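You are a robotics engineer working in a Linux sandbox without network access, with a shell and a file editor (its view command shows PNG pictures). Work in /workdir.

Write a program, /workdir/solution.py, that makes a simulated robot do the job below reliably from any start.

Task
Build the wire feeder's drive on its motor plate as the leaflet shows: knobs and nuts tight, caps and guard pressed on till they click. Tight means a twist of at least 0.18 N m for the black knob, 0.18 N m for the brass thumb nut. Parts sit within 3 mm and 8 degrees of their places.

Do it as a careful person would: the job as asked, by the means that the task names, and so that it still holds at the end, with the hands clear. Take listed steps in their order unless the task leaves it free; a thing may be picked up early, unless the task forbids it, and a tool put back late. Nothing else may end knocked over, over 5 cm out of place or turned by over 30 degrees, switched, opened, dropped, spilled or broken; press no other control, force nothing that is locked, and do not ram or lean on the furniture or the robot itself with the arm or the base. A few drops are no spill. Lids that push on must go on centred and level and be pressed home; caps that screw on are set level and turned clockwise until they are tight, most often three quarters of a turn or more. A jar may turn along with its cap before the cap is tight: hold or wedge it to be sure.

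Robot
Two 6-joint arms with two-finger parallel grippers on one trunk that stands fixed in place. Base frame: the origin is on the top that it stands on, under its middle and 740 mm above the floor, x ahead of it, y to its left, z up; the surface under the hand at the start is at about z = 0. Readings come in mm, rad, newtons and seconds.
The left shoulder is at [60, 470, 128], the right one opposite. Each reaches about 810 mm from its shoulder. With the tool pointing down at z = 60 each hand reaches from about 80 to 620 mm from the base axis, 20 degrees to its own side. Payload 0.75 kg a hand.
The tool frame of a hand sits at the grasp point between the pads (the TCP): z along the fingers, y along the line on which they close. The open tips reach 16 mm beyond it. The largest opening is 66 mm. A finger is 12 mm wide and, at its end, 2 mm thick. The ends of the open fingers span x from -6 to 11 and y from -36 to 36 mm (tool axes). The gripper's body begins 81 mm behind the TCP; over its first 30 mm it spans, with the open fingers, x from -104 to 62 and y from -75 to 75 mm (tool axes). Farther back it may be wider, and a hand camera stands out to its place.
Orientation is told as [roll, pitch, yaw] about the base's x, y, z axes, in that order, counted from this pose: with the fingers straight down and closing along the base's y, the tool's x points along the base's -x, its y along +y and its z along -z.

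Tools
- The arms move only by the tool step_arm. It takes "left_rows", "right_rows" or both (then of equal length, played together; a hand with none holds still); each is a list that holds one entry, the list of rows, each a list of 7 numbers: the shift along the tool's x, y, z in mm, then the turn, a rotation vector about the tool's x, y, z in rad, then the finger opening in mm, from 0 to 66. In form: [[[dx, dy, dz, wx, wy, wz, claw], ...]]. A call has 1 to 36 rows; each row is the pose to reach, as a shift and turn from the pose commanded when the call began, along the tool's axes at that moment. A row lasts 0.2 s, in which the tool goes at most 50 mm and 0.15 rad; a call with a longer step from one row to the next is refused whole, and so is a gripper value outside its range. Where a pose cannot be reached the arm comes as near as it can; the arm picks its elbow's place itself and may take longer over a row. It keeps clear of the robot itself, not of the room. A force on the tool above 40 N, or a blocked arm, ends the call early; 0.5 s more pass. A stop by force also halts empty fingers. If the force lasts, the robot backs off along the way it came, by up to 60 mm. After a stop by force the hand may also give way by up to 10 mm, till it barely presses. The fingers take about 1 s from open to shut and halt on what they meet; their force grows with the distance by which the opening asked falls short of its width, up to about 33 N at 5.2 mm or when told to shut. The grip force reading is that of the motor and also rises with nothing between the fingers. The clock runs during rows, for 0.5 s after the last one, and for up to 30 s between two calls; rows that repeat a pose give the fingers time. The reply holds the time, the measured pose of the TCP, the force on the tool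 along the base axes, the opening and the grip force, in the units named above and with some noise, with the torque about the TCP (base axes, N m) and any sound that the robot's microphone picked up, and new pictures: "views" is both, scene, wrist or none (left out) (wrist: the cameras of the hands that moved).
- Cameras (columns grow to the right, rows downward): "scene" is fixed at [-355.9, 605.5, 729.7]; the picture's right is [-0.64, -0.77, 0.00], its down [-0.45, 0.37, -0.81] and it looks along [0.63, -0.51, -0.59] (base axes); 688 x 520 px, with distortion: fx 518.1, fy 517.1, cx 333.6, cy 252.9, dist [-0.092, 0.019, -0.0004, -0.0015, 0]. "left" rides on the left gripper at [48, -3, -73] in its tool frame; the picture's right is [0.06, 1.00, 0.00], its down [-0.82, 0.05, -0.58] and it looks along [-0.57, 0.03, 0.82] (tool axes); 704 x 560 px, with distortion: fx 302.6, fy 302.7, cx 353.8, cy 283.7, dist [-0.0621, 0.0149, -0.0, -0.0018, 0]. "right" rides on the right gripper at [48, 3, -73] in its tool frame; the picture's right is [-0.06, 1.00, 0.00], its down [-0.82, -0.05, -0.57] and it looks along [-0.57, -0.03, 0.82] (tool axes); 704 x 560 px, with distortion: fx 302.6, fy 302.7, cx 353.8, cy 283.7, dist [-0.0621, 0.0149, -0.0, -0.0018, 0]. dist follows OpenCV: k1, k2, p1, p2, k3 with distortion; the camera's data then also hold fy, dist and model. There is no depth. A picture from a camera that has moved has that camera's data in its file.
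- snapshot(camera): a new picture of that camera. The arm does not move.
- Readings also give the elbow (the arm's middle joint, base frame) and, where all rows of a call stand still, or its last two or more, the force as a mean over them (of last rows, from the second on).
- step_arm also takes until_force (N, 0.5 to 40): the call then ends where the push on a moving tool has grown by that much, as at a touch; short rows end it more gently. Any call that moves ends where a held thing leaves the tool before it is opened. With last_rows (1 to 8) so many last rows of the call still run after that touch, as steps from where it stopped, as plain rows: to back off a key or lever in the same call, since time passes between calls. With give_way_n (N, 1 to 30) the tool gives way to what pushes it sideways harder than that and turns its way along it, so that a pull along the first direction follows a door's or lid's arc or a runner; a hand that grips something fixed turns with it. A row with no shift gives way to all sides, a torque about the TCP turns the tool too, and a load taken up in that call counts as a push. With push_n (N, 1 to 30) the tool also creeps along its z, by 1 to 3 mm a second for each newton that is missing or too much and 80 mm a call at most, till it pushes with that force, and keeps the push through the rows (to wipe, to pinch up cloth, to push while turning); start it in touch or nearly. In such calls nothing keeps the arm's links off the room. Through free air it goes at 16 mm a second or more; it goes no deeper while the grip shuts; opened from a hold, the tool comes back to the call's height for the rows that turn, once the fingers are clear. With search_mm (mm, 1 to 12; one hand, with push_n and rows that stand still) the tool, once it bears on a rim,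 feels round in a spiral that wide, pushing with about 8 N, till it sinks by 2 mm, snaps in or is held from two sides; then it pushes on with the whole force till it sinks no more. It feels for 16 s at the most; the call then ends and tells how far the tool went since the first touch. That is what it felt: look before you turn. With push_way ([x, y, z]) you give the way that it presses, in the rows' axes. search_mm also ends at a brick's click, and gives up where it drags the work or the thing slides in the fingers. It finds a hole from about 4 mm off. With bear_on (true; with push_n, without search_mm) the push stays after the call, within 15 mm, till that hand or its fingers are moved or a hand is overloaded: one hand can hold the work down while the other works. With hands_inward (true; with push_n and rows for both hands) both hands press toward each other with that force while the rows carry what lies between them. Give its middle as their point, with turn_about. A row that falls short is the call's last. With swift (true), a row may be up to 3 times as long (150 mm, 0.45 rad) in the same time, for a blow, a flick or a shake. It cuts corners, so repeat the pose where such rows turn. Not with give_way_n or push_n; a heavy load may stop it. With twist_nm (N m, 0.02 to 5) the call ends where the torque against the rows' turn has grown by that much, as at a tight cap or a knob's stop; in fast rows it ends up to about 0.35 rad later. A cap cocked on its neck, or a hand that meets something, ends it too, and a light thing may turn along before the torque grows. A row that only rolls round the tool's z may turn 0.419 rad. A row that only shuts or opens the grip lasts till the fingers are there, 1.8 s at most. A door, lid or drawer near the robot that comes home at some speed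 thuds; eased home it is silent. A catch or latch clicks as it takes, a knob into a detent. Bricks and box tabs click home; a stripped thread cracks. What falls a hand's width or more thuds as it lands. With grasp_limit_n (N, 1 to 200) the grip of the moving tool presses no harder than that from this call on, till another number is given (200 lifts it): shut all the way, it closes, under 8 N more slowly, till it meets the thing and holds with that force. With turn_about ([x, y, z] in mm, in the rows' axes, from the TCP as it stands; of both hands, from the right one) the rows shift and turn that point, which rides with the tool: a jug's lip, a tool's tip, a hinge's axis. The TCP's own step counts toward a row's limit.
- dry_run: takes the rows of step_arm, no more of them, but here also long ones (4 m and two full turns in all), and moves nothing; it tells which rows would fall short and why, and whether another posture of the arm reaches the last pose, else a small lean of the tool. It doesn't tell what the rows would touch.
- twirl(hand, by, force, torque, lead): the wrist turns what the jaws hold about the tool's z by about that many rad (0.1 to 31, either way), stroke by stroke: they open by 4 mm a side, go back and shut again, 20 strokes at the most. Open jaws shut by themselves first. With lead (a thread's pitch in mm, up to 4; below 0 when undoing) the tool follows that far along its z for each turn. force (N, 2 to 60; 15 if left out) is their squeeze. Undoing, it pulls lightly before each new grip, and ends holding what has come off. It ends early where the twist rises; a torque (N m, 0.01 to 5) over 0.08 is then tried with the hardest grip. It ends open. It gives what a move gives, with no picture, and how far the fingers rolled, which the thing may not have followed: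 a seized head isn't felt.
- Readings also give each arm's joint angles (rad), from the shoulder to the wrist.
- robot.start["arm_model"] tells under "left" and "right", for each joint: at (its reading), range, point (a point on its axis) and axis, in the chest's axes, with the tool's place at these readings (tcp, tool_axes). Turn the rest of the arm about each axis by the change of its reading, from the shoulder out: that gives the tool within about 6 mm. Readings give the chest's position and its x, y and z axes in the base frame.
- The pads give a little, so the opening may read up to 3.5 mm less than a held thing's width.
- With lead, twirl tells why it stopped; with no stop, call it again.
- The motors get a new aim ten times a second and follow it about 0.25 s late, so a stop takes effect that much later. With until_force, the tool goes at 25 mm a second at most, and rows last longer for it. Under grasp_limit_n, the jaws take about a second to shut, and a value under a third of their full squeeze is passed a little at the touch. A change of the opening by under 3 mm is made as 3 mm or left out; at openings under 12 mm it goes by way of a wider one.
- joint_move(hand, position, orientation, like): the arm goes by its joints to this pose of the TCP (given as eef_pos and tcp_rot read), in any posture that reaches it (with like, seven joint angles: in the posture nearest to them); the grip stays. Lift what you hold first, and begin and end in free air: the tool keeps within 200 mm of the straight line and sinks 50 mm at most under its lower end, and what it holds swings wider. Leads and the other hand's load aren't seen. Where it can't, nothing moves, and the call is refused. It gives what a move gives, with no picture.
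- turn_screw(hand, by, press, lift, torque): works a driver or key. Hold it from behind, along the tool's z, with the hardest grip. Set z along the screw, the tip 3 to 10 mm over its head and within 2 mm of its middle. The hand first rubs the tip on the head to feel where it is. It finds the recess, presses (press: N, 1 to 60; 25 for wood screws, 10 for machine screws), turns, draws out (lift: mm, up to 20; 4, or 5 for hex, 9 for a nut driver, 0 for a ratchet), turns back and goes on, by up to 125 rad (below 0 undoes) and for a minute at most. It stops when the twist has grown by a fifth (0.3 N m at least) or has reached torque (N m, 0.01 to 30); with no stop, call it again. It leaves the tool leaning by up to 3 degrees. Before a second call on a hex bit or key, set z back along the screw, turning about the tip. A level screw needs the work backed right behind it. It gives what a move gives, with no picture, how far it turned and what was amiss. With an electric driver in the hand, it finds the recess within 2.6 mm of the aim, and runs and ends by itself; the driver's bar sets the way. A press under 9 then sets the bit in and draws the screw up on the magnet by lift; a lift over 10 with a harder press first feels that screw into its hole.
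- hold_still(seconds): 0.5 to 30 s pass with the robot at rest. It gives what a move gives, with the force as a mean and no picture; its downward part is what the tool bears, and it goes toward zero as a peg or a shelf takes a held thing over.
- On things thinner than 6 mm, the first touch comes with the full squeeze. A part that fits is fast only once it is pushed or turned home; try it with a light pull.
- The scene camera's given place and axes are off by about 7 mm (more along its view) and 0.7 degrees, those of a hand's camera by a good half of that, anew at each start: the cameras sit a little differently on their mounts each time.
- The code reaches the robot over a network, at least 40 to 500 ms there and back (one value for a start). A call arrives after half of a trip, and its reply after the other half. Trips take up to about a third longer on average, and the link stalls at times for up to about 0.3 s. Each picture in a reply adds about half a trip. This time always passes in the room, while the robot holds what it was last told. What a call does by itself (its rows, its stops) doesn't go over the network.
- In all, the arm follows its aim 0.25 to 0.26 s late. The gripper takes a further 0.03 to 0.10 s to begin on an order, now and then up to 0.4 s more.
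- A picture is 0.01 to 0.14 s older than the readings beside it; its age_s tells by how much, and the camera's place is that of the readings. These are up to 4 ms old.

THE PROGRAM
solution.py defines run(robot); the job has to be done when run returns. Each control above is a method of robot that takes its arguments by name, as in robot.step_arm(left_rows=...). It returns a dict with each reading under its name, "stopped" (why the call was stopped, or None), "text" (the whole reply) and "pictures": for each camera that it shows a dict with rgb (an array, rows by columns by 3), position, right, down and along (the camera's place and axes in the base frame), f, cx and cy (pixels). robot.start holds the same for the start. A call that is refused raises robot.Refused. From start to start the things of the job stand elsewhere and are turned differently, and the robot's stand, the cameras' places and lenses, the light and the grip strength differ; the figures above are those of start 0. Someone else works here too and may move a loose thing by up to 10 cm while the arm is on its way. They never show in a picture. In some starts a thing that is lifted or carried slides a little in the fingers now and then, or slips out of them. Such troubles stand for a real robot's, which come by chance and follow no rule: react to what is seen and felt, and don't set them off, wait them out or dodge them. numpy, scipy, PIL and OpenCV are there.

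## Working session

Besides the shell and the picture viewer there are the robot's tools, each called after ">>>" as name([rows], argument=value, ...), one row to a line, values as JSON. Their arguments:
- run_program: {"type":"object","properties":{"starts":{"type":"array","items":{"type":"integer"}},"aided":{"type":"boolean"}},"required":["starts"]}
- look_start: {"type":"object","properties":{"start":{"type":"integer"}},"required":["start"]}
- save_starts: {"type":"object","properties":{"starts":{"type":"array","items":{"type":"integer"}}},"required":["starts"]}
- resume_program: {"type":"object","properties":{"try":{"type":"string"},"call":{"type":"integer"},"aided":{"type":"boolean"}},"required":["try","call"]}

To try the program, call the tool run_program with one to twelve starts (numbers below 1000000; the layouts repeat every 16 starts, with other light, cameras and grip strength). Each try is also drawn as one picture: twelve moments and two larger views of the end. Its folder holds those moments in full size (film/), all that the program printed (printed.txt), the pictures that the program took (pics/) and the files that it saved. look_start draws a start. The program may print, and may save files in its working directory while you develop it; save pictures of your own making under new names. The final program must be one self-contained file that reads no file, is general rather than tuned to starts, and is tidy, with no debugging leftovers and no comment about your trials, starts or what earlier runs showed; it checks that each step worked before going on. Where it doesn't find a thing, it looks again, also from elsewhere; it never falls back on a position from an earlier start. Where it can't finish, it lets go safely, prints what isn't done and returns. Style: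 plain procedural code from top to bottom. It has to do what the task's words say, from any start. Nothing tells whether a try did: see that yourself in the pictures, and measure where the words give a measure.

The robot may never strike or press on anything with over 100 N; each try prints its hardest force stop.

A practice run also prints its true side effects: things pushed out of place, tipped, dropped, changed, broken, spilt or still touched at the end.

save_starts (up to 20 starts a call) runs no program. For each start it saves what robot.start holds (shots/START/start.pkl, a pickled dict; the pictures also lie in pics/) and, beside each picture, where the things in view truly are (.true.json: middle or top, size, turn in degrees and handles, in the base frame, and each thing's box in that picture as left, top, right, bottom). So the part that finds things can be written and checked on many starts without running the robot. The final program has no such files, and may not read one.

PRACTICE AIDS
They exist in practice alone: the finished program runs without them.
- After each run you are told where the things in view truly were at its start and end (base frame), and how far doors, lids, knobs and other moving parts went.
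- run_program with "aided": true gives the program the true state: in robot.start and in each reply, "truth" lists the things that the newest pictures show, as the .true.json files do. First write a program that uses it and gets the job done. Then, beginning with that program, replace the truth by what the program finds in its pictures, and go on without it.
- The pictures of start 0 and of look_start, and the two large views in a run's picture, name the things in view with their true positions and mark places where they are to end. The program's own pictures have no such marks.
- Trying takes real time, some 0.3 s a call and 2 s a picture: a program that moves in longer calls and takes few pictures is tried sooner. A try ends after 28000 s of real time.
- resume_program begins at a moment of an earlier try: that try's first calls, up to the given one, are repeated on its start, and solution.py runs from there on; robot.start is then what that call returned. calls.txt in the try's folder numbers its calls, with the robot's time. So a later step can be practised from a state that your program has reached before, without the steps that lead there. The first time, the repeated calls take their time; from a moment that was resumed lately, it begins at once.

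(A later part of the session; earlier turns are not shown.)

```bash
cd /workdir && cat src/45_colours.py src/50_calibrate.py src/55_find.py
```

```text
# ---------------------------------------------------------------- colours

# Each colour is a set of boxes in lightness, coolness and purpleness, all counted from the table's colour.
COLOURS = {
    "white": [((-0.25, 9), (0.055, 0.35), (-0.15, 0.15))],
    "silver": [((-0.55, 9), (0.055, 0.35), (-0.15, 0.2)), ((0.2, 9), (-0.1, 0.35), (-0.15, 0.2))],
    "dark": [((-9, -0.5), (-0.25, 0.4), (-0.14, 0.25)), ((-9, -0.12), (0.055, 0.4), (-0.12, 0.25))],
    "brass": [((-9, 9), (-9, -0.1), (-9, -0.05)), ((0.25, 9), (-9, 0.25), (-9, 0.15))],
    "red": [((-9, 9), (-9, -0.2), (0.42, 9))],
    "orange": [((-9, 9), (-9, -0.4), (-0.03, 0.42))],
    "blue": [((-9, 9), (0.42, 9), (-0.1, 9))],
    "green": [((-9, 9), (0.02, 0.6), (-9, -0.15))],
}


def hidden_pixels(view, blockers, step=4):
    """A mask of the pixels that these blockers cover."""
    height, width = view["rgb"].shape[:2]
    grid = np.stack(np.meshgrid(np.arange(step / 2, width, step), np.arange(step / 2, height, step)), -1)
    mask = blocked(3000 * rays(view, grid), blockers).reshape(grid.shape[:2]).astype(np.uint8)
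    return cv2.resize(255 * mask, (width, height)) > 60


def tints(view, free):
    """Lightness, redness and blueness of each pixel (logarithms), counted from the table's colour at that place."""
    image = np.log(cv2.GaussianBlur(view["rgb"].astype(np.float32) * view["gain"], (0, 0), 0.8) + 12)
    tint = np.dstack([image.mean(2), image[..., 0] - image[..., 1], image[..., 2] - image[..., 1]])
    height, width = free.shape
    y, x = np.mgrid[-1:1:height * 1j, -1:1:width * 1j].astype(np.float32)
    terms = np.dstack([np.ones_like(x), x, y, x * x, x * y, y * y])
    values, places = tint[::5, ::5][free[::5, ::5]], terms[::5, ::5][free[::5, ::5]]
    warm = (values[:, 2] < -0.08) & (values[:, 1] > 0) & (values[:, 0] > 4.3)
    fitted = np.zeros((6, 3))
    fitted[0] = np.median(values[warm] if warm.sum() > 100 else values, 0)
    for limit in (2.0, 1.5, 1.0, 1.0):
        alike = (np.abs(values - places @ fitted) < limit * np.array([0.15, 0.035, 0.045])).all(1)
        fitted += np.linalg.solve(places[alike].T @ places[alike] + 3 * np.eye(6),
                                  places[alike].T @ (values - places @ fitted)[alike])
    return tint - terms @ fitted.astype(np.float32)


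def colour_shares(view, free):
    """For each colour a map of how well the pixels agree with it, 0 to 1."""
    light, red, blue = np.moveaxis(tints(view, free), 2, 0)
    channels = ((light, 0.2), (blue - red, 0.05), (blue + red, 0.06))
    shares = {}
    for colour, boxes in COLOURS.items():
        depths = [np.min([np.minimum(values - low, high - values) / softness
                          for (values, softness), (low, high) in zip(channels, box)], 0) for box in boxes]
        shares[colour] = np.clip(0.5 + np.max(depths, 0), 0, 1) * free
    return dict(shares, any=np.max(list(shares.values()), 0))


def patches(mask, least):
    """The pixels (column, row) of each connected patch of at least that size, largest first."""
    count, labels, stats, _ = cv2.connectedComponentsWithStats(mask.astype(np.uint8))
    found = []
    for label in sorted(range(1, count), key=lambda label: -stats[label, 4]):
        left, top, width, height, size = stats[label]
        if size >= least:
            found.append(np.argwhere(labels[top:top + height, left:left + width] == label)[:, ::-1] + (left, top))
    return found


def on_level(view, camera, spots, height):
    """Where the lines of sight through these pixels meet the level of that height."""
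    ways = rays(view, spots) @ camera[:3, :3].T
    return camera[:3, 3] + ways * ((height - camera[2, 3]) / np.minimum(ways[:, 2:], -0.05))


# ---------------------------------------------------------------- finding the plate, and the arms' flaws from it

def see_fingers(view):
    """The tool's pose in the camera's frame as the fingers show it, and how surely; None if they don't show well."""
    end, *roots = finger_solids()
    shape = make_shape(both_fingers([end], view["width"]), hidden=both_fingers(roots, view["width"]), spacing=1.0)
    guess = inverse(view["hand"]["mount"])
    start, _ = shift_shape(view, shape, guess, lattice(12, 12, 12, 1.5), blur=3.0)
    start, _ = shift_shape(view, shape, start, lattice(1.5, 1.5, 1.5, 0.5), blur=1.5)
    place, support, told = fit_shape(view, shape, guess, [5, 5, 5, .006, .006, .006], (4, 3, 2, 1.5, 1.5), (), start)
    return (place, told) if support > 0.6 else None


def whitener(told, noise):
    """Scales a pose's error to standard deviations, given what a picture told and what the arm adds."""
    spread = np.linalg.inv(told + 1e-3 * np.diag(1 / np.square(noise))) + np.diag(np.square(noise))
    return np.linalg.cholesky(np.linalg.inv(spread)).T


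def note_sighting(job, view, plate=None):
    """Keeps what this view shows of the fingers and of the plate (its pose in the camera's frame, and how surely)."""
    sighting = dict(hand=view["hand"], joints=view["joints"])
    fingers = see_fingers(view)
    if fingers:
        job["sightings"].append(dict(sighting, of="fingers", place=fingers[0],
                                     scale=whitener(fingers[1], [.2, .2, .2, .01, .01, .01])))
    if plate:
        job["sightings"].append(dict(sighting, of="plate", place=plate[0],
                                     scale=whitener(plate[1], [.6, .6, .6, .004, .004, .003])))


def calibrate(job):
    """Fits both arms' flaws and the plate's place to all the sightings."""
    hands, count = job["hands"], len(FLAW_DOUBT)

    def misfits(values):
        flaws = dict(zip(hands, values[3:].reshape(2, count) * FLAW_DOUBT))
        plate = job["plate"] @ flat(10 * values[0], 10 * values[1], 0, 0.05 * values[2])
        rows = [0.01 * values[:3], values[3:]]
        for sighting in job["sightings"]:
            own = flaws[sighting["hand"]["name"]]
            if sighting["of"] == "plate":
                expected = inverse(camera_of(sighting, own)) @ plate
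            else:
                expected = inverse(camera_seat(sighting["hand"], own))
            rows.append(sighting["scale"] @ twist_of(inverse(sighting["place"]) @ expected))
        return np.concatenate(rows)

    values = np.r_[0, 0, 0, np.concatenate([hand["flaws"] / FLAW_DOUBT for hand in hands.values()])]
    values = least_squares(misfits, values, max_nfev=6).x
    values = least_squares(misfits, values, loss="cauchy", f_scale=2.5, max_nfev=6).x
    job["plate"] = job["plate"] @ flat(10 * values[0], 10 * values[1], 0, 0.05 * values[2])
    for hand, flaws in zip(hands.values(), values[3:].reshape(2, count) * FLAW_DOUBT):
        hand["flaws"] = flaws


def fit_plate(view, guess, span):
    """Fits the bare plate, which lies up to span mm from the guess (camera frame)."""
    blockers = fingers_in(view, 2.5)
    start, _ = shift_shape(view, PLATE, guess, lattice(span, span, span / 2, 3.0), blockers, blur=3.0)
    return fit_shape(view, PLATE, start, [30, 30, 30, .08, .08, .08], (14, 12, 10, 8, 6, 4, 3, 2, 1.5, 1.5), blockers)


def spot_plate(view):
    """The middle of the largest grey patch of the plate's size, and the fit of the plate to it if that holds."""
    camera, free = camera_of(view), ~hidden_pixels(view, fingers_in(view, 4.0))
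    light, red, blue = np.moveaxis(tints(view, free), 2, 0)
    grey = free & (blue - red > 0.11) & (blue - red < 0.7) & (blue > 0.05) & (np.abs(light) < 0.55)
    grey = cv2.morphologyEx(grey.astype(np.uint8), cv2.MORPH_OPEN, np.ones((7, 7), np.uint8))
    hint = None
    for patch in patches(grey, 1500)[:3]:
        points = on_level(view, camera, patch[::5], PLATE_HEIGHT)
        middle, size, angle = cv2.minAreaRect(points[:, :2].astype(np.float32))
        if max(size) > 270 or min(size) > 170:
            continue
        hint = np.r_[middle, PLATE_HEIGHT] if hint is None else hint
        if max(size) > 160 and min(size) > 95:
            yaw = np.radians(angle + (90 if size[0] > size[1] else 0))
            fits = [fit_plate(view, inverse(camera) @ flat(*middle, PLATE_HEIGHT, yaw + half), 12) for half in (0, np.pi)]
            place, support, told = max(fits, key=lambda fit: fit[1])
            if support > 0.45:
                return hint, (place, told)
    return hint, None


def plate_poses(hand, middle):
    """Tool poses in reach that show the plate's middle from many sides."""
    bearing = np.arctan2(*(middle - hand["shoulder"])[1::-1])
    poses = []
    for distance, yaw, pitch, roll in ((290, 0, -0.15, 0), (200, 0, -0.1, 0), (210, 0.8, -0.1, 0.3), (210, -0.8, -0.1, -0.3),
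                                       (200, -1.7, 0.1, -0.1), (330, 0, -0.65, 0), (190, 0, -0.5, 0),
                                       (240, 0.3, -0.3, -0.4), (200, 1.6, 0.1, 0.15)):
        for outward in np.arange(0, 0.65, 0.1):
            attitude = flat(0, 0, 0, bearing) @ pose(rotation=(0, -outward, 0)) @ upright(0, 0, 0, yaw, pitch, roll)
            tool = aiming(hand, middle, distance, attitude, row=125)
            if joint_room(hand, tool) > 0.05 and tool[2, 3] > 140:
                poses.append(tool)
                break
    return poses


def stow(hand):
    """Lifts the hand and takes it to its own side."""
    here = tool_now(hand)
    if here[2, 3] < 170:
        go(hand, raised(here, 170 - here[2, 3]))
    return go(hand, upright(330, 450 * hand["side"], 200))


def find_plate(job, hand):
    """Looks over the table from several places till the plate shows whole."""
    for x, y in ((260, 60), (380, 100), (150, 130), (300, 300), (450, 300), (150, 300)):
        tool = upright(x, y * hand["side"], 270, 0, -0.1, -0.25 * hand["side"])
        for _ in range(3):
            go(hand, tool, rest=1)
            view = look(hand)
            hint, fit = spot_plate(view)
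            if fit:
                seen = camera_of(view) @ fit[0]
                job["plate"] = flat(*seen[:2, 3], PLATE_HEIGHT, yaw_of(seen))
                note_sighting(job, view, fit)
                calibrate(job)
                return True
            poses = [] if hint is None else plate_poses(hand, hint)
            if not poses:
                break
            tool = poses[0]
    return False


def learn_arm(job, hand):
    """Views the plate from many sides and learns from that where the tool truly is. True if that worked."""
    good = 0
    for tool in plate_poses(hand, job["plate"][:3, 3]):
        go(hand, tool, rest=2)
        view = look(hand)
        place, support, told = fit_plate(view, inverse(camera_of(view)) @ job["plate"], 12 if good > 1 else 45)
        if support > 0.4:
            good += 1
            note_sighting(job, view, (place, told))
            if good <= 2:
                calibrate(job)
    calibrate(job)
    return good >= 4


# ---------------------------------------------------------------- finding the leaflet and the loose parts

def fixtures(job):
    """All that stands on the table but the loose parts, as (shape, pose)."""
    things = [(MAST, np.eye(4)), (PLATE, job["plate"])]
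    things += [(STAND, flat(*hand["shoulder"][:2])) for hand in job["hands"].values()]
    things += [(part["kind"]["shape"], job["plate"] @ part["place"]) for part in job["mounted"]]
    return things + ([] if job["leaflet"] is None else [(LEAFLET, job["leaflet"])])


def limbs(job, looker):
    """The arms as they stand, but for the hand that looks, as (shape, pose)."""
    things = []
    for hand in job["hands"].values():
        joints, tool = joints_now(hand), tool_now(hand)
        upper = pose(hand["shoulder"]) @ hinge(2, joints[0]) @ hinge(1, joints[1])
        things += [(LIMB, upper), (LIMB, upper @ hinge(1, 0, UPPER_ARM) @ hinge(1, joints[2]) @ pose((0, 0, -45)))]
        if hand is not looker:
            things += [(PALM, tool), *((FINGER, place) for place in finger_places(tool, OPEN))]
        if hand["held"]:
            things.append((hand["held"]["kind"]["shape"], tool @ hand["held"]["place"]))
    return things


def study(job, view):
    """Adds to the view which pixels show the open table, and their colours."""
    view["camera"] = camera_of(view)
    back = inverse(view["camera"])
    view["blockers"] = fingers_in(view, 2.0) + [(shape, back @ place, 2.5) for shape, place in
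                                                fixtures(job) + (view.get("limbs") or limbs(job, view["hand"]))]
    view["free"] = ~hidden_pixels(view, view["blockers"])
    view["shares"] = colour_shares(view, view["free"])
    return view


def spot_leaflet(views):
    """The pose behind the plate at which the leaflet agrees best with all these views, or None."""
    def fit(view, place, reaches):
        seen = inverse(camera_of(view)) @ place
        seen, support, _ = fit_shape(view, LEAFLET, seen, [10, 10, 2, .005, .005, .03], reaches, fingers_in(view, 3.0))
        return flat(*(camera_of(view) @ seen)[:2, 3], 0, yaw_of(camera_of(view) @ seen)), support

    places = []
    for view in sorted(views, key=lambda view: -camera_of(view)[0, 2])[:2]:
        camera = camera_of(view)
        for y in np.arange(-240, 241, 80):
            tries = [shift_shape(view, LEAFLET, inverse(camera) @ flat(540, y, 0, yaw), lattice(90, 42, 0, 6),
                                 fingers_in(view, 3.0), 3.0) for yaw in np.arange(-0.3, 0.31, 0.03)]
            places.append(fit(view, camera @ max(tries, key=lambda found: found[1])[0], (6, 4, 3, 2))[0])
    supports = [sorted(fit(view, place, (6, 4, 2))[1] for view in views) for place in places]
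    best = np.argmax(np.sum(supports, 1))
    return places[best] if supports[best][-1] > 0.45 else None


def silhouette(view, kind, place):
    """Pixels spread over the part (camera frame) and over a ring round it, with the colour due there or 'ring'."""
    coats = sorted(kind["solids"], key=lambda solid: -np.linalg.norm(carry(place, solid[0].mean(0))))
    coats += kind["coats"] if inverse(place)[2, 3] > kind["height"] else ()
    outlines = [pixels(view, carry(place, corners)) for corners, _ in coats]
    spots = np.vstack(outlines)
    step = np.sqrt(np.prod(np.ptp(spots, axis=0)) / 900)
    corner = spots.min(0) - 5 * step
    canvas = np.zeros((np.ptp(spots, axis=0)[::-1] / step + 11).astype(int), np.uint8)
    names = ["ring", *dict.fromkeys(colour for _, colour in coats)]
    for outline, (_, colour) in zip(outlines, coats):
        hull = cv2.convexHull(np.round(16 * (outline - corner) / step).astype(np.int32))
        cv2.fillConvexPoly(canvas, hull, names.index(colour), shift=4)
    gap = cv2.distanceTransform((canvas == 0).astype(np.uint8), cv2.DIST_L2, 3)
    masks = [(gap > 0.9) & (gap < 4.1)] + [canvas == number for number in range(1, len(names))]
    return {name: corner + step * np.argwhere(mask)[::2, ::-1] for name, mask in zip(names, masks)}


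def match_colours(view, kind, place, shifts):
    """The part's pose after the best of these shifts (base frame), how well its colours agree, and its share in view."""
    back = inverse(view["camera"])
    spots, middle = silhouette(view, kind, back @ place), carry(place, kind["middle"])
    moves = pixels(view, carry(back, middle + shifts)) - pixels(view, carry(back, middle))

    def total(image, name):
        return cv2.remap(image, *np.float32(spots[name] + moves[:, None]).transpose(2, 0, 1), cv2.INTER_NEAREST).sum(1)

    colours = [name for name in spots if name != "ring" and len(spots[name])]
    agree = sum(total(view["shares"][name], name) for name in colours)
    shown = sum(total(view["free"].view(np.uint8), name) for name in colours)
    spill = total(view["shares"]["any"], "ring")
    area = sum(len(spots[name]) for name in colours)
    scores = agree / (0.8 * shown + 0.2 * area + 1.5 * spill)
    best = scores.argmax()
    return pose(shifts[best]) @ place, scores[best], shown[best] / area


def colour_peaks(view, kind):
    """The places on the table round which the picture shows much of this kind's colours."""
    grid = np.stack(np.meshgrid(np.arange(-120, 720, 4.0), np.arange(-680, 680, 4.0), 0.0), -1)[:, :, 0]
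    seen = carry(inverse(view["camera"]), grid + (0, 0, kind["middle"][2]))
    spots = pixels(view, seen)
    near = in_frame(view, spots, 0) & (seen[..., 2] > 0.45 * np.linalg.norm(seen, axis=2))
    near &= np.linalg.norm(seen, axis=2) < 3 * view["camera"][2, 3]
    share = np.max([view["shares"][colour] for _, colour in (kind["solids"][0], *kind["coats"])], 0)
    heap = cv2.GaussianBlur(sample(cv2.blur(share, (3, 3)), spots) * near, (0, 0), kind["size"] / 16)
    wide = cv2.GaussianBlur(heap, (0, 0), kind["size"] / 6)
    peaks = grid[(heap == cv2.dilate(heap, np.ones((5, 5)))) & (heap > 0.12) & (heap > 1.5 * wide)]
    return peaks[(peaks[:, 0] < 675) & (np.abs(peaks[:, 1]) < 630)]


def fit_loose(view, kind, place):
    """Fits a part that rests on the table to the edges; gives a record of it with the merit of the fit."""
    back = inverse(view["camera"])
    scale = view["f"] / np.linalg.norm(carry(back, place[:3, 3]))
    reaches = np.maximum(np.array([2.5, 2.0, 1.2, 0.8, 0.6]) * scale, 1.5)
    doubt = [4, 4, 1.5, .008, .008, 0.15 if kind["period"] else 0.001]
    seen, support, _ = fit_shape(view, kind["shape"], back @ place, doubt, reaches, view["blockers"])
    place, colour, shown = match_colours(view, kind, view["camera"] @ seen, np.zeros((1, 3)))
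    return dict(kind=kind, place=place, merit=colour * (0.4 + support), colour=colour, support=support, shown=shown,
                clarity=shown ** 3 * scale)


def spot_parts(view, kinds=KINDS):
    """The loose parts of these kinds that the view shows."""
    found = []
    for kind in kinds:
        shifts = lattice(0.3 * kind["size"], 0.3 * kind["size"], 0, kind["size"] / 30)
        for peak in colour_peaks(view, kind):
            yaws = np.arange(0, kind["period"], np.radians(10)) if kind["period"] else [0.0]
            tries = [match_colours(view, kind, flat(*peak, yaw) @ pose(-kind["middle"] * (1, 1, 0)), shifts) for yaw in yaws]
            tries.sort(key=lambda entry: -entry[1])
            other_way = [entry for entry in tries if abs(yaw_of(inverse(tries[0][0]) @ entry[0])) > 2]
            for place, colour, shown in tries[:1] + other_way[:kind["period"] > 4]:
                if colour > 0.4 and shown > 0.4:
                    found.append(fit_loose(view, kind, place))
    parts = []
    for part in sorted(found, key=lambda part: -part["merit"]):
        if part["merit"] > 0.4 and part["shown"] > 0.55 and not any(same_spot(part, other) for other in parts):
            parts.append(part)
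    return parts


def middle_of(part):
    return carry(part["place"], part["kind"]["middle"])


def same_spot(part, other):
    """Whether two records claim the same room on the table."""
    offset = middle_of(part) - middle_of(other)
    return (any((np.abs(offset @ one["place"][:3, :3]) < one["kind"]["half"] + 4)[:2].all() for one in (part, other))
            or clearance(*([(one["kind"]["shape"], one["place"])] for one in (part, other)), 0.0) < -3)


def take_stock(job, view):
    """Brings the list of loose parts up to date with this view. Returns the parts that it shows."""
    found = spot_parts(study(job, view))
    kept = []
    for part in job["loose"]:
        rivals = [other for other in found if same_spot(part, other)]
        seen = carry(inverse(view["camera"]), middle_of(part))
        if rivals:
            if part["clarity"] > 1.5 * max(other["clarity"] for other in rivals):
                kept.append(part)
        elif not in_frame(view, pixels(view, seen)) or not 0 < seen[2] < np.linalg.norm(seen) < 420:
            kept.append(part)
        else:
            _, colour, shown = match_colours(view, part["kind"], part["place"], lattice(8, 8, 0, 2))
            if shown < 0.9 or (colour > 0.4 and view["f"] / np.linalg.norm(seen) < part["clarity"]):
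                kept.append(part)
    job["loose"] = kept + [part for part in found if not any(same_spot(part, other) for other in kept)]
    return found


def survey(job, stations):
    """Yields pictures of the table, taken by each hand from these (x, y, z, yaw, pitch) on its own side."""
    for hand in job["hands"].values():
        clear_way(job, hand)
        hand["claw"] = OPEN
        for x, y, z, yaw, pitch in stations:
            travel(job, hand, upright(x, y * hand["side"], z, yaw * hand["side"], pitch))
            yield dict(look(hand), limbs=limbs(job, hand))
```

```bash
cd /workdir && cat src/60_handle.py src/62_stock.py src/65_pick.py
```

```text
# ---------------------------------------------------------------- moving among the things

def obstacles(job, but=None):
    return fixtures(job) + [(part["kind"]["shape"], part["place"]) for part in job["loose"] if part is not but]


def hand_bodies(tool, width, held=None):
    """The hand and what it holds, as (shape, pose)."""
    bodies = [(PALM, tool), *((FINGER, place) for place in finger_places(tool, width))]
    return bodies + ([(held["kind"]["shape"], tool @ held["place"])] if held else [])


def travel(job, hand, goal, rest=0):
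    """Takes the hand up, over everything that stands in the way, and down to this pose."""
    here, things = tool_now(hand), obstacles(job)
    width = hand["held"]["kind"]["width"] if hand["held"] else hand["claw"]

    def legs(stations, speed):
        ends = [joints_within(hand, tool) for tool in stations]
        return [arc(hand, start, end, speed) for start, end in zip(ends, ends[1:]) if np.abs(end - start).max() > 0.002]

    def room(stations):
        gap = 20.0
        for joints in sum(legs(stations, 30.0), [joints_within(hand, stations[0])]):
            gap = clearance(hand_bodies(tool_at(hand, joints, hand["flaws"]), width, hand["held"]), things, gap)
        return gap

    best = None
    for height in np.arange(max(85, min(here[2, 3], goal[2, 3])), 330, 15):
        start, end = (raised(tool, max(0, height - tool[2, 3])) for tool in (here, goal))
        detour = pose((290, 270 * hand["side"], height), end[:3, :3])
        for stations in ([start, end], [start, detour, end]):
            gap = room(stations)
            if best is None or gap > best[0] + 0.5:
                best = gap, stations
        if best[0] > 19:
            break
    return play(hand, [joints for leg in legs([here, *best[1], goal], 42.0) for joints in leg + leg[-1:]], rest)


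def back_off(hand, distance):
    return glide(hand, drawn_back(tool_now(hand), distance), 7.0, rest=0)


def park(job, hand):
    hand["claw"] = hand["claw"] if hand["held"] else OPEN
    home = upright(330, 450 * hand["side"], 200)
    return np.linalg.norm(tool_now(hand)[:3, 3] - home[:3, 3]) < 30 or travel(job, hand, home)


def grasp_on(kind, yaw, pitch=0.0, roll=0.0):
    """The tool's pose in the part's frame, with the fingertips at its grip."""
    return pose(kind["grip"]) @ upright(0, 0, 0, yaw, pitch, roll) @ pose((-kind["bite"], 0, -16))


def grasp_yaws(kind):
    return np.radians(np.arange(0, 360, 10)) if kind["closing"] is None else kind["closing"] + np.array([0, np.pi])


def ease(hand, tool):
    """How comfortably the arm takes this pose and one a little above it; below 0 it can't."""
    return min(joint_room(hand, tool), joint_room(hand, raised(tool, 40)) + 0.05)


def rate(hand, tool, width, things, wanted):
    """How good a grasping pose is: room for the fingers first, then comfort. None if it is out of the question."""
    comfort = ease(hand, tool)
    if comfort < 0.08:
        return None
    gap = clearance(hand_bodies(tool, width), things, wanted)
    return None if gap < -3 else gap - wanted + min(comfort, 0.5) - 0.15 * abs(joints_for(hand, tool)[5])


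# ---------------------------------------------------------------- keeping track of the loose parts

def clear_way(job, hand):
    """Gets the other hand out of this one's way."""
    for other in job["hands"].values():
        if other is not hand:
            park(job, other)


def strike(job, part):
    job["loose"] = [other for other in job["loose"] if other is not part]


def view_spot(job, target, distance):
    """A picture of this spot from a side that hasn't been tried, or None if no hand gets there."""
    things, options = obstacles(job), []
    for hand in job["hands"].values():
        for yaw in np.radians(np.arange(0, 360, 30)):
            for pitch in (0.0, -0.3, -0.6, 0.25):
                tool = aiming(hand, target, distance, upright(0, 0, 0, yaw, pitch), row=170)
                rating = None if hand["held"] or tool[2, 3] < 70 else rate(hand, tool, OPEN, things, 15.0)
                if rating is None:
                    continue
                camera = tool @ camera_seat(hand, hand["flaws"])
                back = inverse(camera)
                hidden = blocked(carry(back, target + circle(25, 0, corners=8)),
                                 [(shape, back @ place, 2.0) for shape, place in fixtures(job)]).mean()
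                known = sum(max(0, 1 - np.linalg.norm(camera[:3, 3] - eye) / 150) for eye in job["viewpoints"][-12:])
                way = np.linalg.norm(tool[:3, 3] - tool_now(hand)[:3, 3]) / 1000
                options.append((rating - 4 * hidden - known - way - 0.8 * abs(pitch + 0.1), hand, tool))
    if not options:
        return None
    _, hand, tool = max(options, key=lambda option: option[0])
    clear_way(job, hand)
    hand["claw"] = OPEN
    travel(job, hand, tool, rest=1)
    view = look(hand)
    job["viewpoints"].append(camera_of(view)[:3, 3])
    return view


def look_at(job, target, distance=170.0):
    """Takes stock round this spot. Returns the parts that show there."""
    view = view_spot(job, target, distance)
    found = take_stock(job, view) if view else []
    say('look_at', view and view['hand']['name'], target, [(p['kind']['name'], middle_of(p)[:2].round().tolist(), round(p['merit'], 2)) for p in found if np.linalg.norm(middle_of(p) - target) < 60])  # dev
    return found


def look_again(job, part):
    """Replaces a record by what a close look at its spot shows."""
    part["clarity"] = 0.0
    found = look_at(job, middle_of(part))
    strike(job, part)
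    for other in found:
        other["checked"] = other["clarity"] > 1.2 or same_spot(part, other)


def surplus(job, kind):
    """How many more parts of this kind are on record than the leaflet calls for."""
    held = [hand["held"] for hand in job["hands"].values() if hand["held"]]
    return (sum(part["kind"] is kind for part in job["loose"] + job["mounted"] + held)
            - sum(seat["kind"] is kind for step in leaflet_steps() for seat in step))


def clear_doubts(job, kinds):
    """Looks closely at each record of these kinds that is weak, or of a kind that was counted too often."""
    for _ in range(14):
        missing = any(surplus(job, kind) < 0 for kind in kinds)
        doubtful = [part for part in job["loose"] if part["kind"] in kinds and not part.get("checked") and
                    (surplus(job, part["kind"]) > 0 or part["merit"] < (0.75 if missing else 0.5))]
        if not doubtful:
            return
        look_again(job, min(doubtful, key=lambda part: part["merit"]))


# ---------------------------------------------------------------- picking a part up and putting it down

def pick_options(job, hand, part, leans=((0, 0),)):
    """The (rating, grasp) with which this hand can take the part, best first."""
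    kind, things = part["kind"], obstacles(job, but=part)
    options = []
    for yaw in grasp_yaws(kind):
        for pitch, roll in leans:
            grasp = grasp_on(kind, yaw, pitch, roll)
            rating = rate(hand, part["place"] @ grasp, kind["width"] + 10, things, 7.0)
            if rating is not None:
                options.append((rating - abs(pitch) - 3 * abs(roll), grasp))
    return sorted(options, key=lambda option: -option[0])


def nearest_twin(place, kind, like):
    """The pose that looks the same as place and is turned most nearly as like."""
    yaw = yaw_of(inverse(place) @ like)
    return place @ flat(0, 0, 0, yaw - wrap(yaw, kind["period"]) if kind["period"] else yaw)


def gripped(kind, place):
    """How a part at this pose (tool frame) lies once the fingers have shut on it."""
    grip, across = carry(place, kind["grip"]), place[1, :3] * (1, 1, 0)
    if kind["closing"] is not None:
        across = across * (np.abs(across) == np.abs(across).max())
    rotation = place[:3, :3] @ turn(np.cross(unit(across), place[1, :3]))
    return pose(grip * (1, 0, 1), rotation) @ pose(-kind["grip"])


def holding(hand):
    """Whether the part is still between the fingers; if not, it is struck from the hand."""
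    if hand["held"] and read(hand, "width") < hand["held"]["kind"]["width"] - 5:
        say('LOST', hand['held']['kind']['name'], tool_now(hand)[:3, 3])  # dev
        hand["last_seen"][hand["held"]["kind"]["name"]] = tool_now(hand)[:3, 3] * (1, 1, 0)
        hand["held"] = None
    return hand["held"] is not None


def widest_opening(kind, tool, things):
    """An opening round the part that keeps the fingers off its neighbours."""
    return next((kind["width"] + spare for spare in (18, 14, 10)
                 if clearance(hand_bodies(tool, kind["width"] + spare), things, 5) > 4), kind["width"] + 7)


def on_plate(place):
    return place[2, 3] > 30


def shows_well(kind, support):
    """Whether so much support for its edges proves a part on the plate; teeth give little."""
    return support > (0.25 if kind is GEAR else 0.38)


def locate(job, view, kind, place):
    """The pose of a part that stands near this one, on the table or the plate, or None; and the fit's support."""
    if not on_plate(place):
        seen = fit_loose(study(job, view), kind, place)
        return seen["place"] if seen["merit"] > 0.3 else None, seen["support"]
    back = inverse(camera_of(view))
    blockers = fingers_in(view, 2.0) + [(join_shapes(assembly(job)), back @ job["plate"], -0.7)]
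    start, _ = shift_shape(view, kind["shape"], back @ place, lattice(2, 2, 2, 1.0), blockers)
    doubt = [2, 2, 2, 0.03, 0.03, 0.15 if kind["period"] else 0.001]
    seen, support, _ = fit_shape(view, kind["shape"], start, doubt, (4, 3, 2, 1.5, 1.5), blockers)
    return inverse(back) @ seen if shows_well(kind, support) else None, support


def level_at_grip(kind, place):
    return levelled(place @ pose(kind["grip"])) @ pose(-kind["grip"])


def close_on(job, hand, kind, place, grasp):
    """Lowers the open fingers round the part, checks by eye that they stand right, and shuts them."""
    tool = level_at_grip(kind, place) @ grasp
    above = drawn_back(tool, kind["height"] - kind["grip"][2] + 8)
    if not (glide(hand, above, 10.0) and settle(hand, above, 2.0, 2) and glide(hand, tool, 5.0, until_force=10.0)):
        return False
    for _ in range(4):
        place, support = locate(job, look(hand), kind, place)
        if place is None:
            break
        tool = level_at_grip(kind, place) @ grasp
        miss = (inverse(tool_now(hand)) @ tool)[:3, 3]
        say('  at grip', miss, support)  # dev
        if (np.abs(miss) < (2.0, 3.0, 2.6)).all():
            width = set_claw(hand, 0, grasp_limit_n=200)
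            say('  width', width, kind['width'])  # dev
            if abs(width + 1.5 - kind["width"]) < 3.5:
                hand["held"] = dict(kind=kind, place=gripped(kind, inverse(tool_now(hand)) @ place), support=support)
            break
        if not settle(hand, tool, 1.2, 3):
            break
    return hand["held"] is not None


def pick(job, hand, part, grasp):
    """Looks at the part from near by and takes it. False if it wasn't as expected or the fingers missed it."""
    kind, place = part["kind"], part["place"]
    clear_way(job, hand)
    job["last_seen"][kind["name"]] = middle_of(part) * (1, 1, 0)
    hand["claw"] = opening = widest_opening(kind, place @ grasp, obstacles(job, but=part))
    above = drawn_back(level_at_grip(kind, place) @ grasp, kind["height"] - kind["grip"][2] + 45)
    if not travel(job, hand, above, rest=1):
        return False
    if not on_plate(place):
        part["clarity"] = 0.0
        again = [other for other in take_stock(job, look(hand)) if other["kind"] is kind and same_spot(part, other)]
        say('pick', kind['name'], hand['name'], middle_of(part), [(middle_of(p), round(p['merit'], 2)) for p in again])  # dev
        strike(job, part)
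        if not again:
            return False
        part, before, place = again[0], place, levelled(nearest_twin(again[0]["place"], kind, place))
        if kind["keyed"] and abs(yaw_of(inverse(before) @ place)) > 0.3:
            return False
        if clearance(hand_bodies(place @ grasp, opening), obstacles(job, but=part), 1) < -2:
            return False
    if close_on(job, hand, kind, place, grasp) or on_plate(place):
        strike(job, part)
    if not hand["held"]:
        set_claw(hand, opening)
        back_off(hand, 40)
    return hand["held"] is not None


def see_held(view):
    """Fits the held part in the picture and notes how it lies in the hand. False if it can't be made out."""
    hand, tips = view["hand"], pose((0, 0, 16))
    held, blockers = hand["held"], fingers_in(view)
    kind = held["kind"]
    shape = join_shapes([(kind["shape"], inverse(tips) @ held["place"])])
    guess = inverse(camera_seat(hand, hand["flaws"])) @ tips
    doubt = np.array([1.0, 0.25, 1.0, 0.008, 0.03, 0.03 if kind["period"] else 0.004])
    place, support, _ = fit_shape(view, shape, guess, doubt, (3, 2, 1.5, 1.5), blockers)
    say('  held', (twist_of(inverse(guess) @ place) * (1, 1, 1, 57.3, 57.3, 57.3)).round(1).tolist(), support, held['support'])  # dev
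    if support < 0.9 * held["support"]:
        yaws = np.arange(-0.4, 0.41, 0.1) if kind["period"] and kind["closing"] is None else [0.0]
        starts = [shift_shape(view, shape, guess @ pose(rotation=(0, pitch, 0)) @ flat(0, 0, 0, yaw), lattice(8, 0, 10, 1.0),
                              blockers, 3.0) for pitch in np.arange(-0.7, 0.71, 0.1) for yaw in yaws]
        slid = max((fit_shape(view, shape, start, 2.5 * doubt, (6, 4, 3, 2, 1.5, 1.5), blockers)
                    for start, _ in sorted(starts, key=lambda found: -found[1])[:4]), key=lambda fit: fit[1])
        say('  slid?', (twist_of(inverse(guess) @ slid[0]) * (1, 1, 1, 57.3, 57.3, 57.3)).round(1).tolist(), slid[1], 'SLID' * int(slid[1] > 1.25 * support))  # dev
        if slid[1] > 1.25 * support:
            place, support, _ = slid
    known = support > 0.55 * held["support"]
    if known:
        held["place"] = tips @ inverse(guess) @ place @ inverse(tips) @ held["place"]
    return known


def well_held(held):
    """Whether the part lies in the fingers squarely and deeply enough to be put in its seat."""
    x, _, z = carry(held["place"], held["kind"]["grip"]) - (0, 0, 16)
    return tilt_of(held["place"] @ DOWN) < (0.1 if held["kind"] in THREADED else 0.25) and -4 < x < 6.5 and abs(z) < 5
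```

```bash
cd /workdir && cat src/70_seat.py src/72_fasten.py src/75_plan.py; cat dev/harness.py dev/f.sh
```

```text
# ---------------------------------------------------------------- putting a part in its place on the plate

def assembly(job, but=None):
    """The plate with the parts on it, as (shape, pose in the plate's frame)."""
    return [(PLATE, np.eye(4))] + [(part["kind"]["shape"], part["place"]) for part in job["mounted"] if part is not but]


def see_plate(job, view, blockers):
    """The plate's pose as this view shows it, and the fit's support."""
    shape, camera = join_shapes(assembly(job)), camera_of(view)
    guess = inverse(camera) @ job["plate"]
    start, _ = shift_shape(view, shape, guess, lattice(4, 4, 2, 1.0), blockers)
    place, support, _ = fit_shape(view, shape, guess, [2, 2, 1.5, .008, .008, .008], (4, 3, 2, 1.5, 1.5), blockers, start)
    say('  plate', twist_of(inverse(guess) @ place) * (1, 1, 1, 57.3, 57.3, 57.3), support)  # dev
    return camera @ place, support


def seat_options(job, hand, seat, grasp):
    """The (rating, pose on the plate) with which this hand can bring a part so held to its seat, best first."""
    kind, things = seat["kind"], fixtures(job)
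    options = []
    for yaw in np.arange(0, 2 * np.pi - 0.01, kind["period"] if kind["keyed"] else np.radians(10)):
        place = seat["place"] @ flat(0, 0, 0, yaw)
        rating = rate(hand, job["plate"] @ place @ grasp, kind["width"] + 6, things, 5.0)
        if rating is not None:
            options.append((rating, place))
    return sorted(options, key=lambda option: -option[0])


def hover_height(job, hand, place):
    """How far over its seat the held part has room on all sides."""
    things, held = assembly(job), hand["held"]
    for height in np.arange(6, 70, 2.0):
        tool = raised(place, height) @ inverse(held["place"])
        if clearance(hand_bodies(tool, held["kind"]["width"], held), things, 4) > 3.5:
            break
    return height + 3


def sight_seat(job, hand, place):
    """From one picture: the tool's pose with the held part on its seat, and how far the part is from there.

    Both are None if the part has to be gripped anew.
    """
    view, held = look(hand), hand["held"]
    if not (holding(hand) and see_held(view) and well_held(held)):
        return None, None
    seen = inverse(camera_seat(hand, hand["flaws"])) @ held["place"]
    plate, _ = see_plate(job, view, fingers_in(view, 1.5) + [(held["kind"]["shape"], seen, 1.5)])
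    offset = inverse(plate @ place) @ tool_now(hand) @ held["place"]
    say('  offset', twist_of(offset) * (1, 1, 1, 57.3, 57.3, 57.3))  # dev
    if not held["kind"]["keyed"]:
        place, offset = place @ flat(0, 0, 0, yaw_of(offset)), flat(0, 0, 0, -yaw_of(offset)) @ offset
    return plate @ place @ inverse(held["place"]), offset


def touch_down(hand, tool, force=7.0):
    """Lowers the hand straight to this pose's height and a little past it, till it bears on something."""
    here = tool_now(hand)
    glide(hand, raised(here, tool[2, 3] - here[2, 3] - 4), 3.0, rest=2, until_force=force)
    say('  down', tool_now(hand)[:3, 3] - tool[:3, 3], read(hand, 'contact_force'))  # dev
    return tool_now(hand)[2, 3] - tool[2, 3]


def insert(job, hand, place):
    """Brings the held part onto its seat, as far as it goes without turning or pressing.

    Returns the tool's pose with the part all the way home, or None.
    """
    held = hand["held"]
    kind, height = held["kind"], hover_height(job, hand, place)
    tool = job["plate"] @ place @ inverse(held["place"])
    offset = (inverse(job["plate"] @ place) @ tool_now(hand) @ held["place"])[:3, 3]
    if kind in THREADED + PRESSED and np.linalg.norm(offset[:2]) < 3 and offset[2] < kind["start"] + 2.0:
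        return raised(tool_now(hand), -offset[2])
    if not (travel(job, hand, raised(tool, height + 14)) and glide(hand, raised(tool, height + 2), 5.0)):
        return None
    for _ in range(4):
        tool, _ = sight_seat(job, hand, place)
        if tool is None or rate(hand, tool, kind["width"], fixtures(job), 1.0) is None:
            return None
        if not (settle(hand, raised(tool, height), 0.55, 6, carry(held["place"], kind["ends"])) and holding(hand)):
            return None
        say('  lined', tool_now(hand)[:3, 3] - tool[:3, 3])  # dev
        if touch_down(hand, tool) > kind["start"] + 1.2 and holding(hand):
            send(hand, still(3), push_n=10.0, search_mm=3.0)
            say('  felt', tool_now(hand)[:3, 3] - tool[:3, 3], read(hand, 'contact_force'))  # dev
        if kind in THREADED and holding(hand) and tool_now(hand)[2, 3] - tool[2, 3] < kind["start"] + 2.0:
            return tool
        tool, offset = sight_seat(job, hand, place)
        if tool is None:
            return None
        misses = carry(offset, kind["ends"]) - kind["ends"]
        if misses[:, 2].max() < kind["start"] + 2.0 and np.abs(misses[:, :2]).max() < 2.2:
            if kind is ARM and abs(yaw_of(offset)) > 0.006:
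                roll(hand, yaw_of(offset), 0.02)
            return tool
        if not glide(hand, raised(tool_now(hand), height + 4 - offset[2, 3]), 5.0):
            return None
    return None


def let_go(job, hand, kind):
    """Opens the fingers as far as there is room, and draws them back."""
    hand["held"] = None
    set_claw(hand, widest_opening(kind, tool_now(hand), obstacles(job)))
    back_off(hand, 40)


def examine(job, view, seat):
    """What the view shows at this seat: the part's pose in the plate's frame, or None if it isn't there."""
    kind, back = seat["kind"], inverse(camera_of(view))
    others = dict(job, mounted=[other for other in job["mounted"] if other is not seat])
    plate, _ = see_plate(others, view, fingers_in(view, 1.5) + [(kind["shape"], back @ job["plate"] @ seat["place"], 3.0)])
    blockers = fingers_in(view, 1.5) + [(join_shapes(assembly(others)), back @ plate, -0.7)]
    guess = back @ plate @ seat["place"]
    yaws = [0] if not kind["period"] else np.arange(-0.12, 0.13, 0.04) if kind["keyed"] else np.arange(0, kind["period"], 0.15)
    doubt, fits = [0.5, 0.5, 1.0, 0.02, 0.02, 0.05 if kind["period"] else 0.001], []
    for heights in (lattice(0, 0, 1, 0.5), lattice(0, 0, 8, 0.5) + (0, 0, 9.5)):
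        start, _ = max((shift_shape(view, kind["shape"], guess @ flat(0, 0, 0, yaw), heights, blockers) for yaw in yaws),
                       key=lambda found: found[1])
        fits.append(fit_shape(view, kind["shape"], start, doubt, (4, 3, 2, 1.5, 1.5), blockers))
    place, support, _ = fits[int(fits[1][1] > fits[0][1] + 0.08)]
    say('  examine', kind['name'], *[(twist_of(inverse(guess) @ f[0]) * (1, 1, 1, 57.3, 57.3, 57.3)).round(1).tolist() + [round(f[1], 2)] for f in fits])  # dev
    return inverse(back @ plate) @ place if shows_well(kind, support) else None


def at_home(seat, place):
    """Whether a part at this pose on the plate sits as it should."""
    kind, offset = seat["kind"], inverse(seat["place"]) @ place
    turned = yaw_of(offset) * kind["keyed"]
    if kind is ARM and not -0.06 < -turned * seat["side"] < 0.02:
        return False
    return np.linalg.norm(offset[:2, 3]) < 2.2 and offset[2, 3] < 2.5 and tilt_of(offset) < 0.1 and abs(turned) < 0.11


# ---------------------------------------------------------------- screwing on and pressing home

LEAD = 1.25 / (2 * np.pi)
ROLL_END = 2.8
# The twist to be read at rest: well over the 0.18 N m asked for, as the wrist's friction is read with it.
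TIGHT = 0.33


def roll(hand, angle, step, rest=0, **options):
    """Sets the claw, then rolls the wrist (clockwise above 0). Returns whether it ran through, and how far it rolled."""
    before = joints_now(hand)[5]
    angles = np.r_[np.linspace(0, angle, 2 + int(abs(angle) / step)), np.full(rest, angle)]
    free = send(hand, np.outer(angles, (0, 0, 0, 0, 0, 1)), **options)
    say('  roll', angle, joints_now(hand)[5] - before, tool_now(hand)[:3, 3], read(hand, 'width'), 'M%.3f' % read(hand, 'moment')[2], read(hand, 'contact_force'))  # dev
    return free, joints_now(hand)[5] - before


def new_grip(hand, kind, place):
    """Opens, rolls the wrist back, and brings the fingers to their grip on the part at this pose."""
    hand["claw"] = kind["width"] + 12
    roll(hand, -ROLL_END - joints_now(hand)[5], 0.41)
    yaw = yaw_of(inverse(place) @ tool_now(hand) @ DOWN)
    settle(hand, place @ grasp_on(kind, yaw), 1.8, 3)
    hand["claw"] = 0.0


def tighten(hand):
    """Turns on in small steps with the hardest grip. True once the twist stays above TIGHT."""
    twist, swept = 0.0, 0.0
    while twist < TIGHT and swept < 1.6 and holding(hand):
        step = 0.14 if twist < 0.12 else 0.07
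        roll(hand, step, step, rest=2, grasp_limit_n=200)
        twist, swept = read(hand, "moment")[2], swept + step
    return twist >= TIGHT


def screw_on(hand, tool):
    """Turns the held part, which stands on its thread, till it is tight; tool is the pose with the part home."""
    kind, home = hand["held"]["kind"], tool @ hand["held"]["place"]
    left = tool_now(hand)[2, 3] - tool[2, 3]
    start = dict(push_n=4.0)
    for _ in range(14):
        free, turned = roll(hand, ROLL_END - joints_now(hand)[5], 0.41, twist_nm=0.12, grasp_limit_n=15, **start)
        start = {}
        left -= LEAD * turned
        if not free or left < -2:
            if holding(hand) and ROLL_END - joints_now(hand)[5] < 1.7:
                new_grip(hand, kind, raised(home, max(left, 0)))
                set_claw(hand, 0)
            if tighten(hand):
                return True
        if not holding(hand):
            return False
        new_grip(hand, kind, raised(home, max(left, 0)))
    return False


def press_down(hand):
    """Pushes along the fingers till a click is heard."""
    for force in (24.0, 30.0):
        if "snap" not in hand["heard"]:
            send(hand, still(8), push_n=force)
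            say('  press', tool_now(hand)[:3, 3], read(hand, 'contact_force'), hand['heard'])  # dev
    return "snap" in hand["heard"]


def press_with_tips(job, hand, kind, place):
    """Presses on the top of a part that stands at this pose, with the fingers shut."""
    yaw = yaw_of(inverse(place) @ tool_now(hand) @ DOWN)
    tool = place @ pose((*kind["grip"][:2], kind["height"])) @ upright(0, 0, 0, yaw) @ pose((-2, 0, -16))
    set_claw(hand, 0)
    if settle(hand, raised(tool, 6), 1.0, 4):
        touch_down(hand, tool)
        press_down(hand)
    back_off(hand, 30)
    set_claw(hand, OPEN)
    return "snap" in hand["heard"]


def fasten(job, hand, kind, tool):
    """Makes the held part fast on its seat as its kind calls for, and lets go. True if that was felt or heard."""
    home = tool @ hand["held"]["place"]
    fast = screw_on(hand, tool) if kind in THREADED else kind not in PRESSED or press_down(hand)
    let_go(job, hand, kind)
    return fast or (kind in PRESSED and press_with_tips(job, hand, kind, home))


# ---------------------------------------------------------------- choosing the hand and the grasp

GOOD_ENOUGH = -4.5
LEANS = [[(0, 0)], [(pitch, roll) for pitch in (-0.2, 0, 0.2) for roll in (-0.1, 0, 0.1)],
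         [(pitch, roll) for pitch in (-0.65, -0.4, 0.4, 0.65) for roll in (-0.1, 0, 0.1)]]


def ways_to_seat(job, seat):
    """All (rating, hand, grasp, pose on the plate) for this seat; for a round part the grasp's yaw is of no account."""
    kind, ways = seat["kind"], []
    for hand in job["hands"].values():
        for yaw in grasp_yaws(kind) if kind["keyed"] else [0.0]:
            grasp = grasp_on(kind, yaw)
            ways += [(rating, hand, grasp, place) for rating, place in seat_options(job, hand, seat, grasp)[:1]]
    best = max((way[0] for way in ways), default=0)
    return [way for way in ways if way[0] > best - 1.5]


def plan_direct(job, part, ways):
    """The best (rating, hand, grasp, pose on the plate) that takes the part from the table to its seat, or None."""
    plans = []
    for rating, hand, grasp, place in ways:
        if part["kind"]["keyed"]:
            first = rate(hand, part["place"] @ grasp, part["kind"]["width"] + 10, obstacles(job, but=part), 7.0)
            plans += [] if first is None else [(rating + first, hand, grasp, place)]
        else:
            plans += [(rating + first, hand, other, place @ grasp @ inverse(other))
                      for first, other in pick_options(job, hand, part)[:1]]
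    best = max(plans, key=lambda plan: plan[0], default=None)
    return best if best and best[0] > max(way[0] for way in ways) + GOOD_ENOUGH else None


def free_spots(job, kind, hands):
    """Places on the table with room for such a part that all these hands reach, best first."""
    spots = lattice(200, 440, 0, 20) + (280, 0, 0)
    reach = np.array([np.linalg.norm((spots - hand["shoulder"])[:, :2], axis=1) for hand in hands])
    within = (reach.max(0) < 570) & (reach.min(0) > 250)
    spots, reach = spots[within], reach.max(0)[within]
    room = np.full(len(spots), kind["size"] / 2 + 35)
    for shape, place in obstacles(job):
        points = carry(inverse(place), spots + (0, 0, 4))
        for body in shape["bodies"]:
            if carry(place, body["corners"])[:, 2].min() < 45:
                under = np.c_[points[:, :2], np.clip(points[:, 2], *np.sort(body["corners"][:, 2])[[0, -1]])]
                room = np.minimum(room, (under @ body["planes"][:, :3].T + body["planes"][:, 3]).max(1))
    merit = room - 0.15 * np.maximum(reach, 480) - 0.01 * np.linalg.norm(spots - job["plate"][:3, 3], axis=1)
    return spots[np.argsort(-merit)]


def plan_spot(job, hand, kind, grasp, ways):
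    """A pose on the table to which this hand can bring a part so held, and from which it can go to its seat."""
    things, plans = obstacles(job), []
    for spot in free_spots(job, kind, [hand, max(ways, key=lambda way: way[0])[1]])[:60:2]:
        for yaw in np.radians(np.arange(0, 360, 30)):
            place = flat(*spot, yaw) @ pose(-kind["middle"] * (1, 1, 0))
            rating = rate(hand, place @ grasp, kind["width"] + 10, things, 12.0)
            if rating is not None:
                plans.append((rating + clearance([(kind["shape"], place)], things, 15.0) - 15, place))
        if sum(rating > 0 for rating, _ in plans) > 10:
            break
    places = [place for _, place in sorted(plans, key=lambda plan: -plan[0])[:25]]
    return next((place for place in places if plan_direct(job, dict(kind=kind, place=place), ways)), (places or [None])[0])


def plan_pick(job, part):
    """The hand and the grasp that take the part best, leaning if need be; both None if there is none."""
    picks = []
    for leans in LEANS:
        picks += [(rating, hand, grasp) for hand in job["hands"].values()
                  for rating, grasp in pick_options(job, hand, part, leans)[:1]]
        if picks and max(pick[0] for pick in picks) > GOOD_ENOUGH:
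            break
    return max(picks, key=lambda pick: pick[0], default=(0, None, None))[1:]


def put_down(job, hand, ways):
    """Sets the held part down on a free spot of the table, from where one of these ways leads to its seat."""
    held = hand["held"]
    kind = held["kind"]
    for _ in range(3):
        place = plan_spot(job, hand, kind, inverse(held["place"]), ways) if holding(hand) else None
        if place is None or not travel(job, hand, raised(place, 50) @ inverse(held["place"])):
            continue
        view = look(hand)
        see_held(view)
        take_stock(job, view)
        tool = place @ inverse(held["place"])
        say('put_down', hand['name'], twist_of(place))  # dev
        if clearance(hand_bodies(tool, kind["width"] + 10, held), obstacles(job), 3.0) < 2 or joint_room(hand, tool) < 0:
            continue
        if glide(hand, raised(tool, 14), 8.0) and holding(hand):
            touch_down(hand, raised(tool, -5), 5.0)
        if holding(hand):
            place = levelled(tool_now(hand) @ held["place"])
            let_go(job, hand, kind)
            job["loose"].append(dict(kind=kind, place=raised(place, -place[2, 3]), merit=1.0, clarity=0.0))
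        return


# ---- development harness (not part of the final program)
import pickle as _pickle, time as _time, traceback as _tb, types as _types
_LOG, _NOTES, _SAID = [], [], []
def note(*a, **k):
    _NOTES.append((len(_LOG), a, k))
def say(*a):
    _SAID.append(' '.join(map(str, ['[%d]' % (len(_LOG) - 1 + globals().get('OFFSET', 0)), *[np.round(x, 2) if isinstance(x, (float, np.ndarray, np.floating)) else x for x in a]])).replace('np.float64', '').replace('array', ''))
def _strip(r):
    r = dict(r)
    if r.get('pictures'): r['pictures'] = {h: {k: (cv2.imencode('.png', v)[1] if k == 'rgb' else v) for k, v in p.items()} for h, p in r['pictures'].items()}
    return r
_run = run
def run(robot):
    np.set_printoptions(suppress=True, precision=2, linewidth=200)
    proxy = _types.SimpleNamespace(start=robot.start, Refused=robot.Refused)
    _LOG.append(('start', {}, _strip(robot.start)))
    def wrapped(name):
        def call(**kw):
            r = getattr(robot, name)(**kw)
            _LOG.append((name, kw, _strip(r)))
            if r.get('stopped'): say('STOPPED', name, str(r['stopped'])[:150].replace('the force on the tool changed by as much as was asked', 'touch').split('; the commanded')[0])
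            more = [l[:250] for l in r['text'].split('\n') if not l.startswith(('left_', 'right_', 'chest', 't:')) and 'joints allow' not in l and l.strip()]
            more = [l for l in more if l[:100] != str(r.get('stopped'))[:100]]
            if more: say('TEXT', more)
            return r
        return call
    for name in ('step_arm', 'snapshot', 'dry_run', 'twirl', 'hold_still', 'joint_move'):
        setattr(proxy, name, wrapped(name))
    t0 = _time.process_time()
    try:
        _run(proxy)
    except Exception:
        print(_tb.format_exc()[-1500:])
    print('cpu', round(_time.process_time() - t0), '|', '; '.join(l[:60] for l in _SAID if any(w in l for w in ('LOST', 'SLID', 'search', 'not inserted', 'False', 'blocked', 'thud', 'crack')))[:900])
    open('said.txt', 'w').write('\n'.join(_SAID) + '\n')
    _pickle.dump((_LOG, _NOTES), open('log.pkl', 'wb'))
def _plain(job):
    def part(p): return dict(p, kind=p['kind']['name'])
    return dict(plate=job['plate'], leaflet=job['leaflet'], loose=[part(p) for p in job['loose']], mounted=[part(p) for p in job['mounted']],
                hands={n: dict(flaws=h['flaws'], mount=h['mount'], claw=h['claw'], held=h['held'] and part(h['held'])) for n, h in job['hands'].items()})
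def dump(job):
    note('state', _plain(job))
def restore(robot, state):
    note('offset', OFFSET)
    by = {k['name']: k for k in KINDS}
    def part(p): return dict(p, kind=by[p['kind']])
    hands, last_seen = {}, {}
    for n, h in state['hands'].items():
        side = 1 if n == 'left' else -1
        hands[n] = dict(h, robot=robot, name=n, side=side, reading=robot.start, backed=np.zeros(6), heard='', last_seen=last_seen, shoulder=np.array([60.0, 470.0 * side, 128.0]), held=h['held'] and part(h['held']))
    return dict(hands=hands, last_seen=last_seen, sightings=[], viewpoints=[], plate=state['plate'], leaflet=state['leaflet'], loose=[part(p) for p in state['loose']], mounted=[part(p) for p in state['mounted']])
#!/bin/bash
# f.sh RUN [first] [last]: short log
awk -F'[][]' -v a=${2:-0} -v b=${3:-99999} '$2>=a && $2<=b' /workdir/runs/$1*/said.txt | grep -v "  plate \[" | grep -v "roll -5" | grep -v "): touch$" | grep -v "since the first touch" | grep -v "] *width" | sed -E 's/  +/ /g; s/\[ /[/g; s/STOPPED step_arm stopped in row [0-9]+/STOP/; s/[()]//g; s/(\.[0-9])[0-9]/\1/g' | cut -c1-${W:-130}
```

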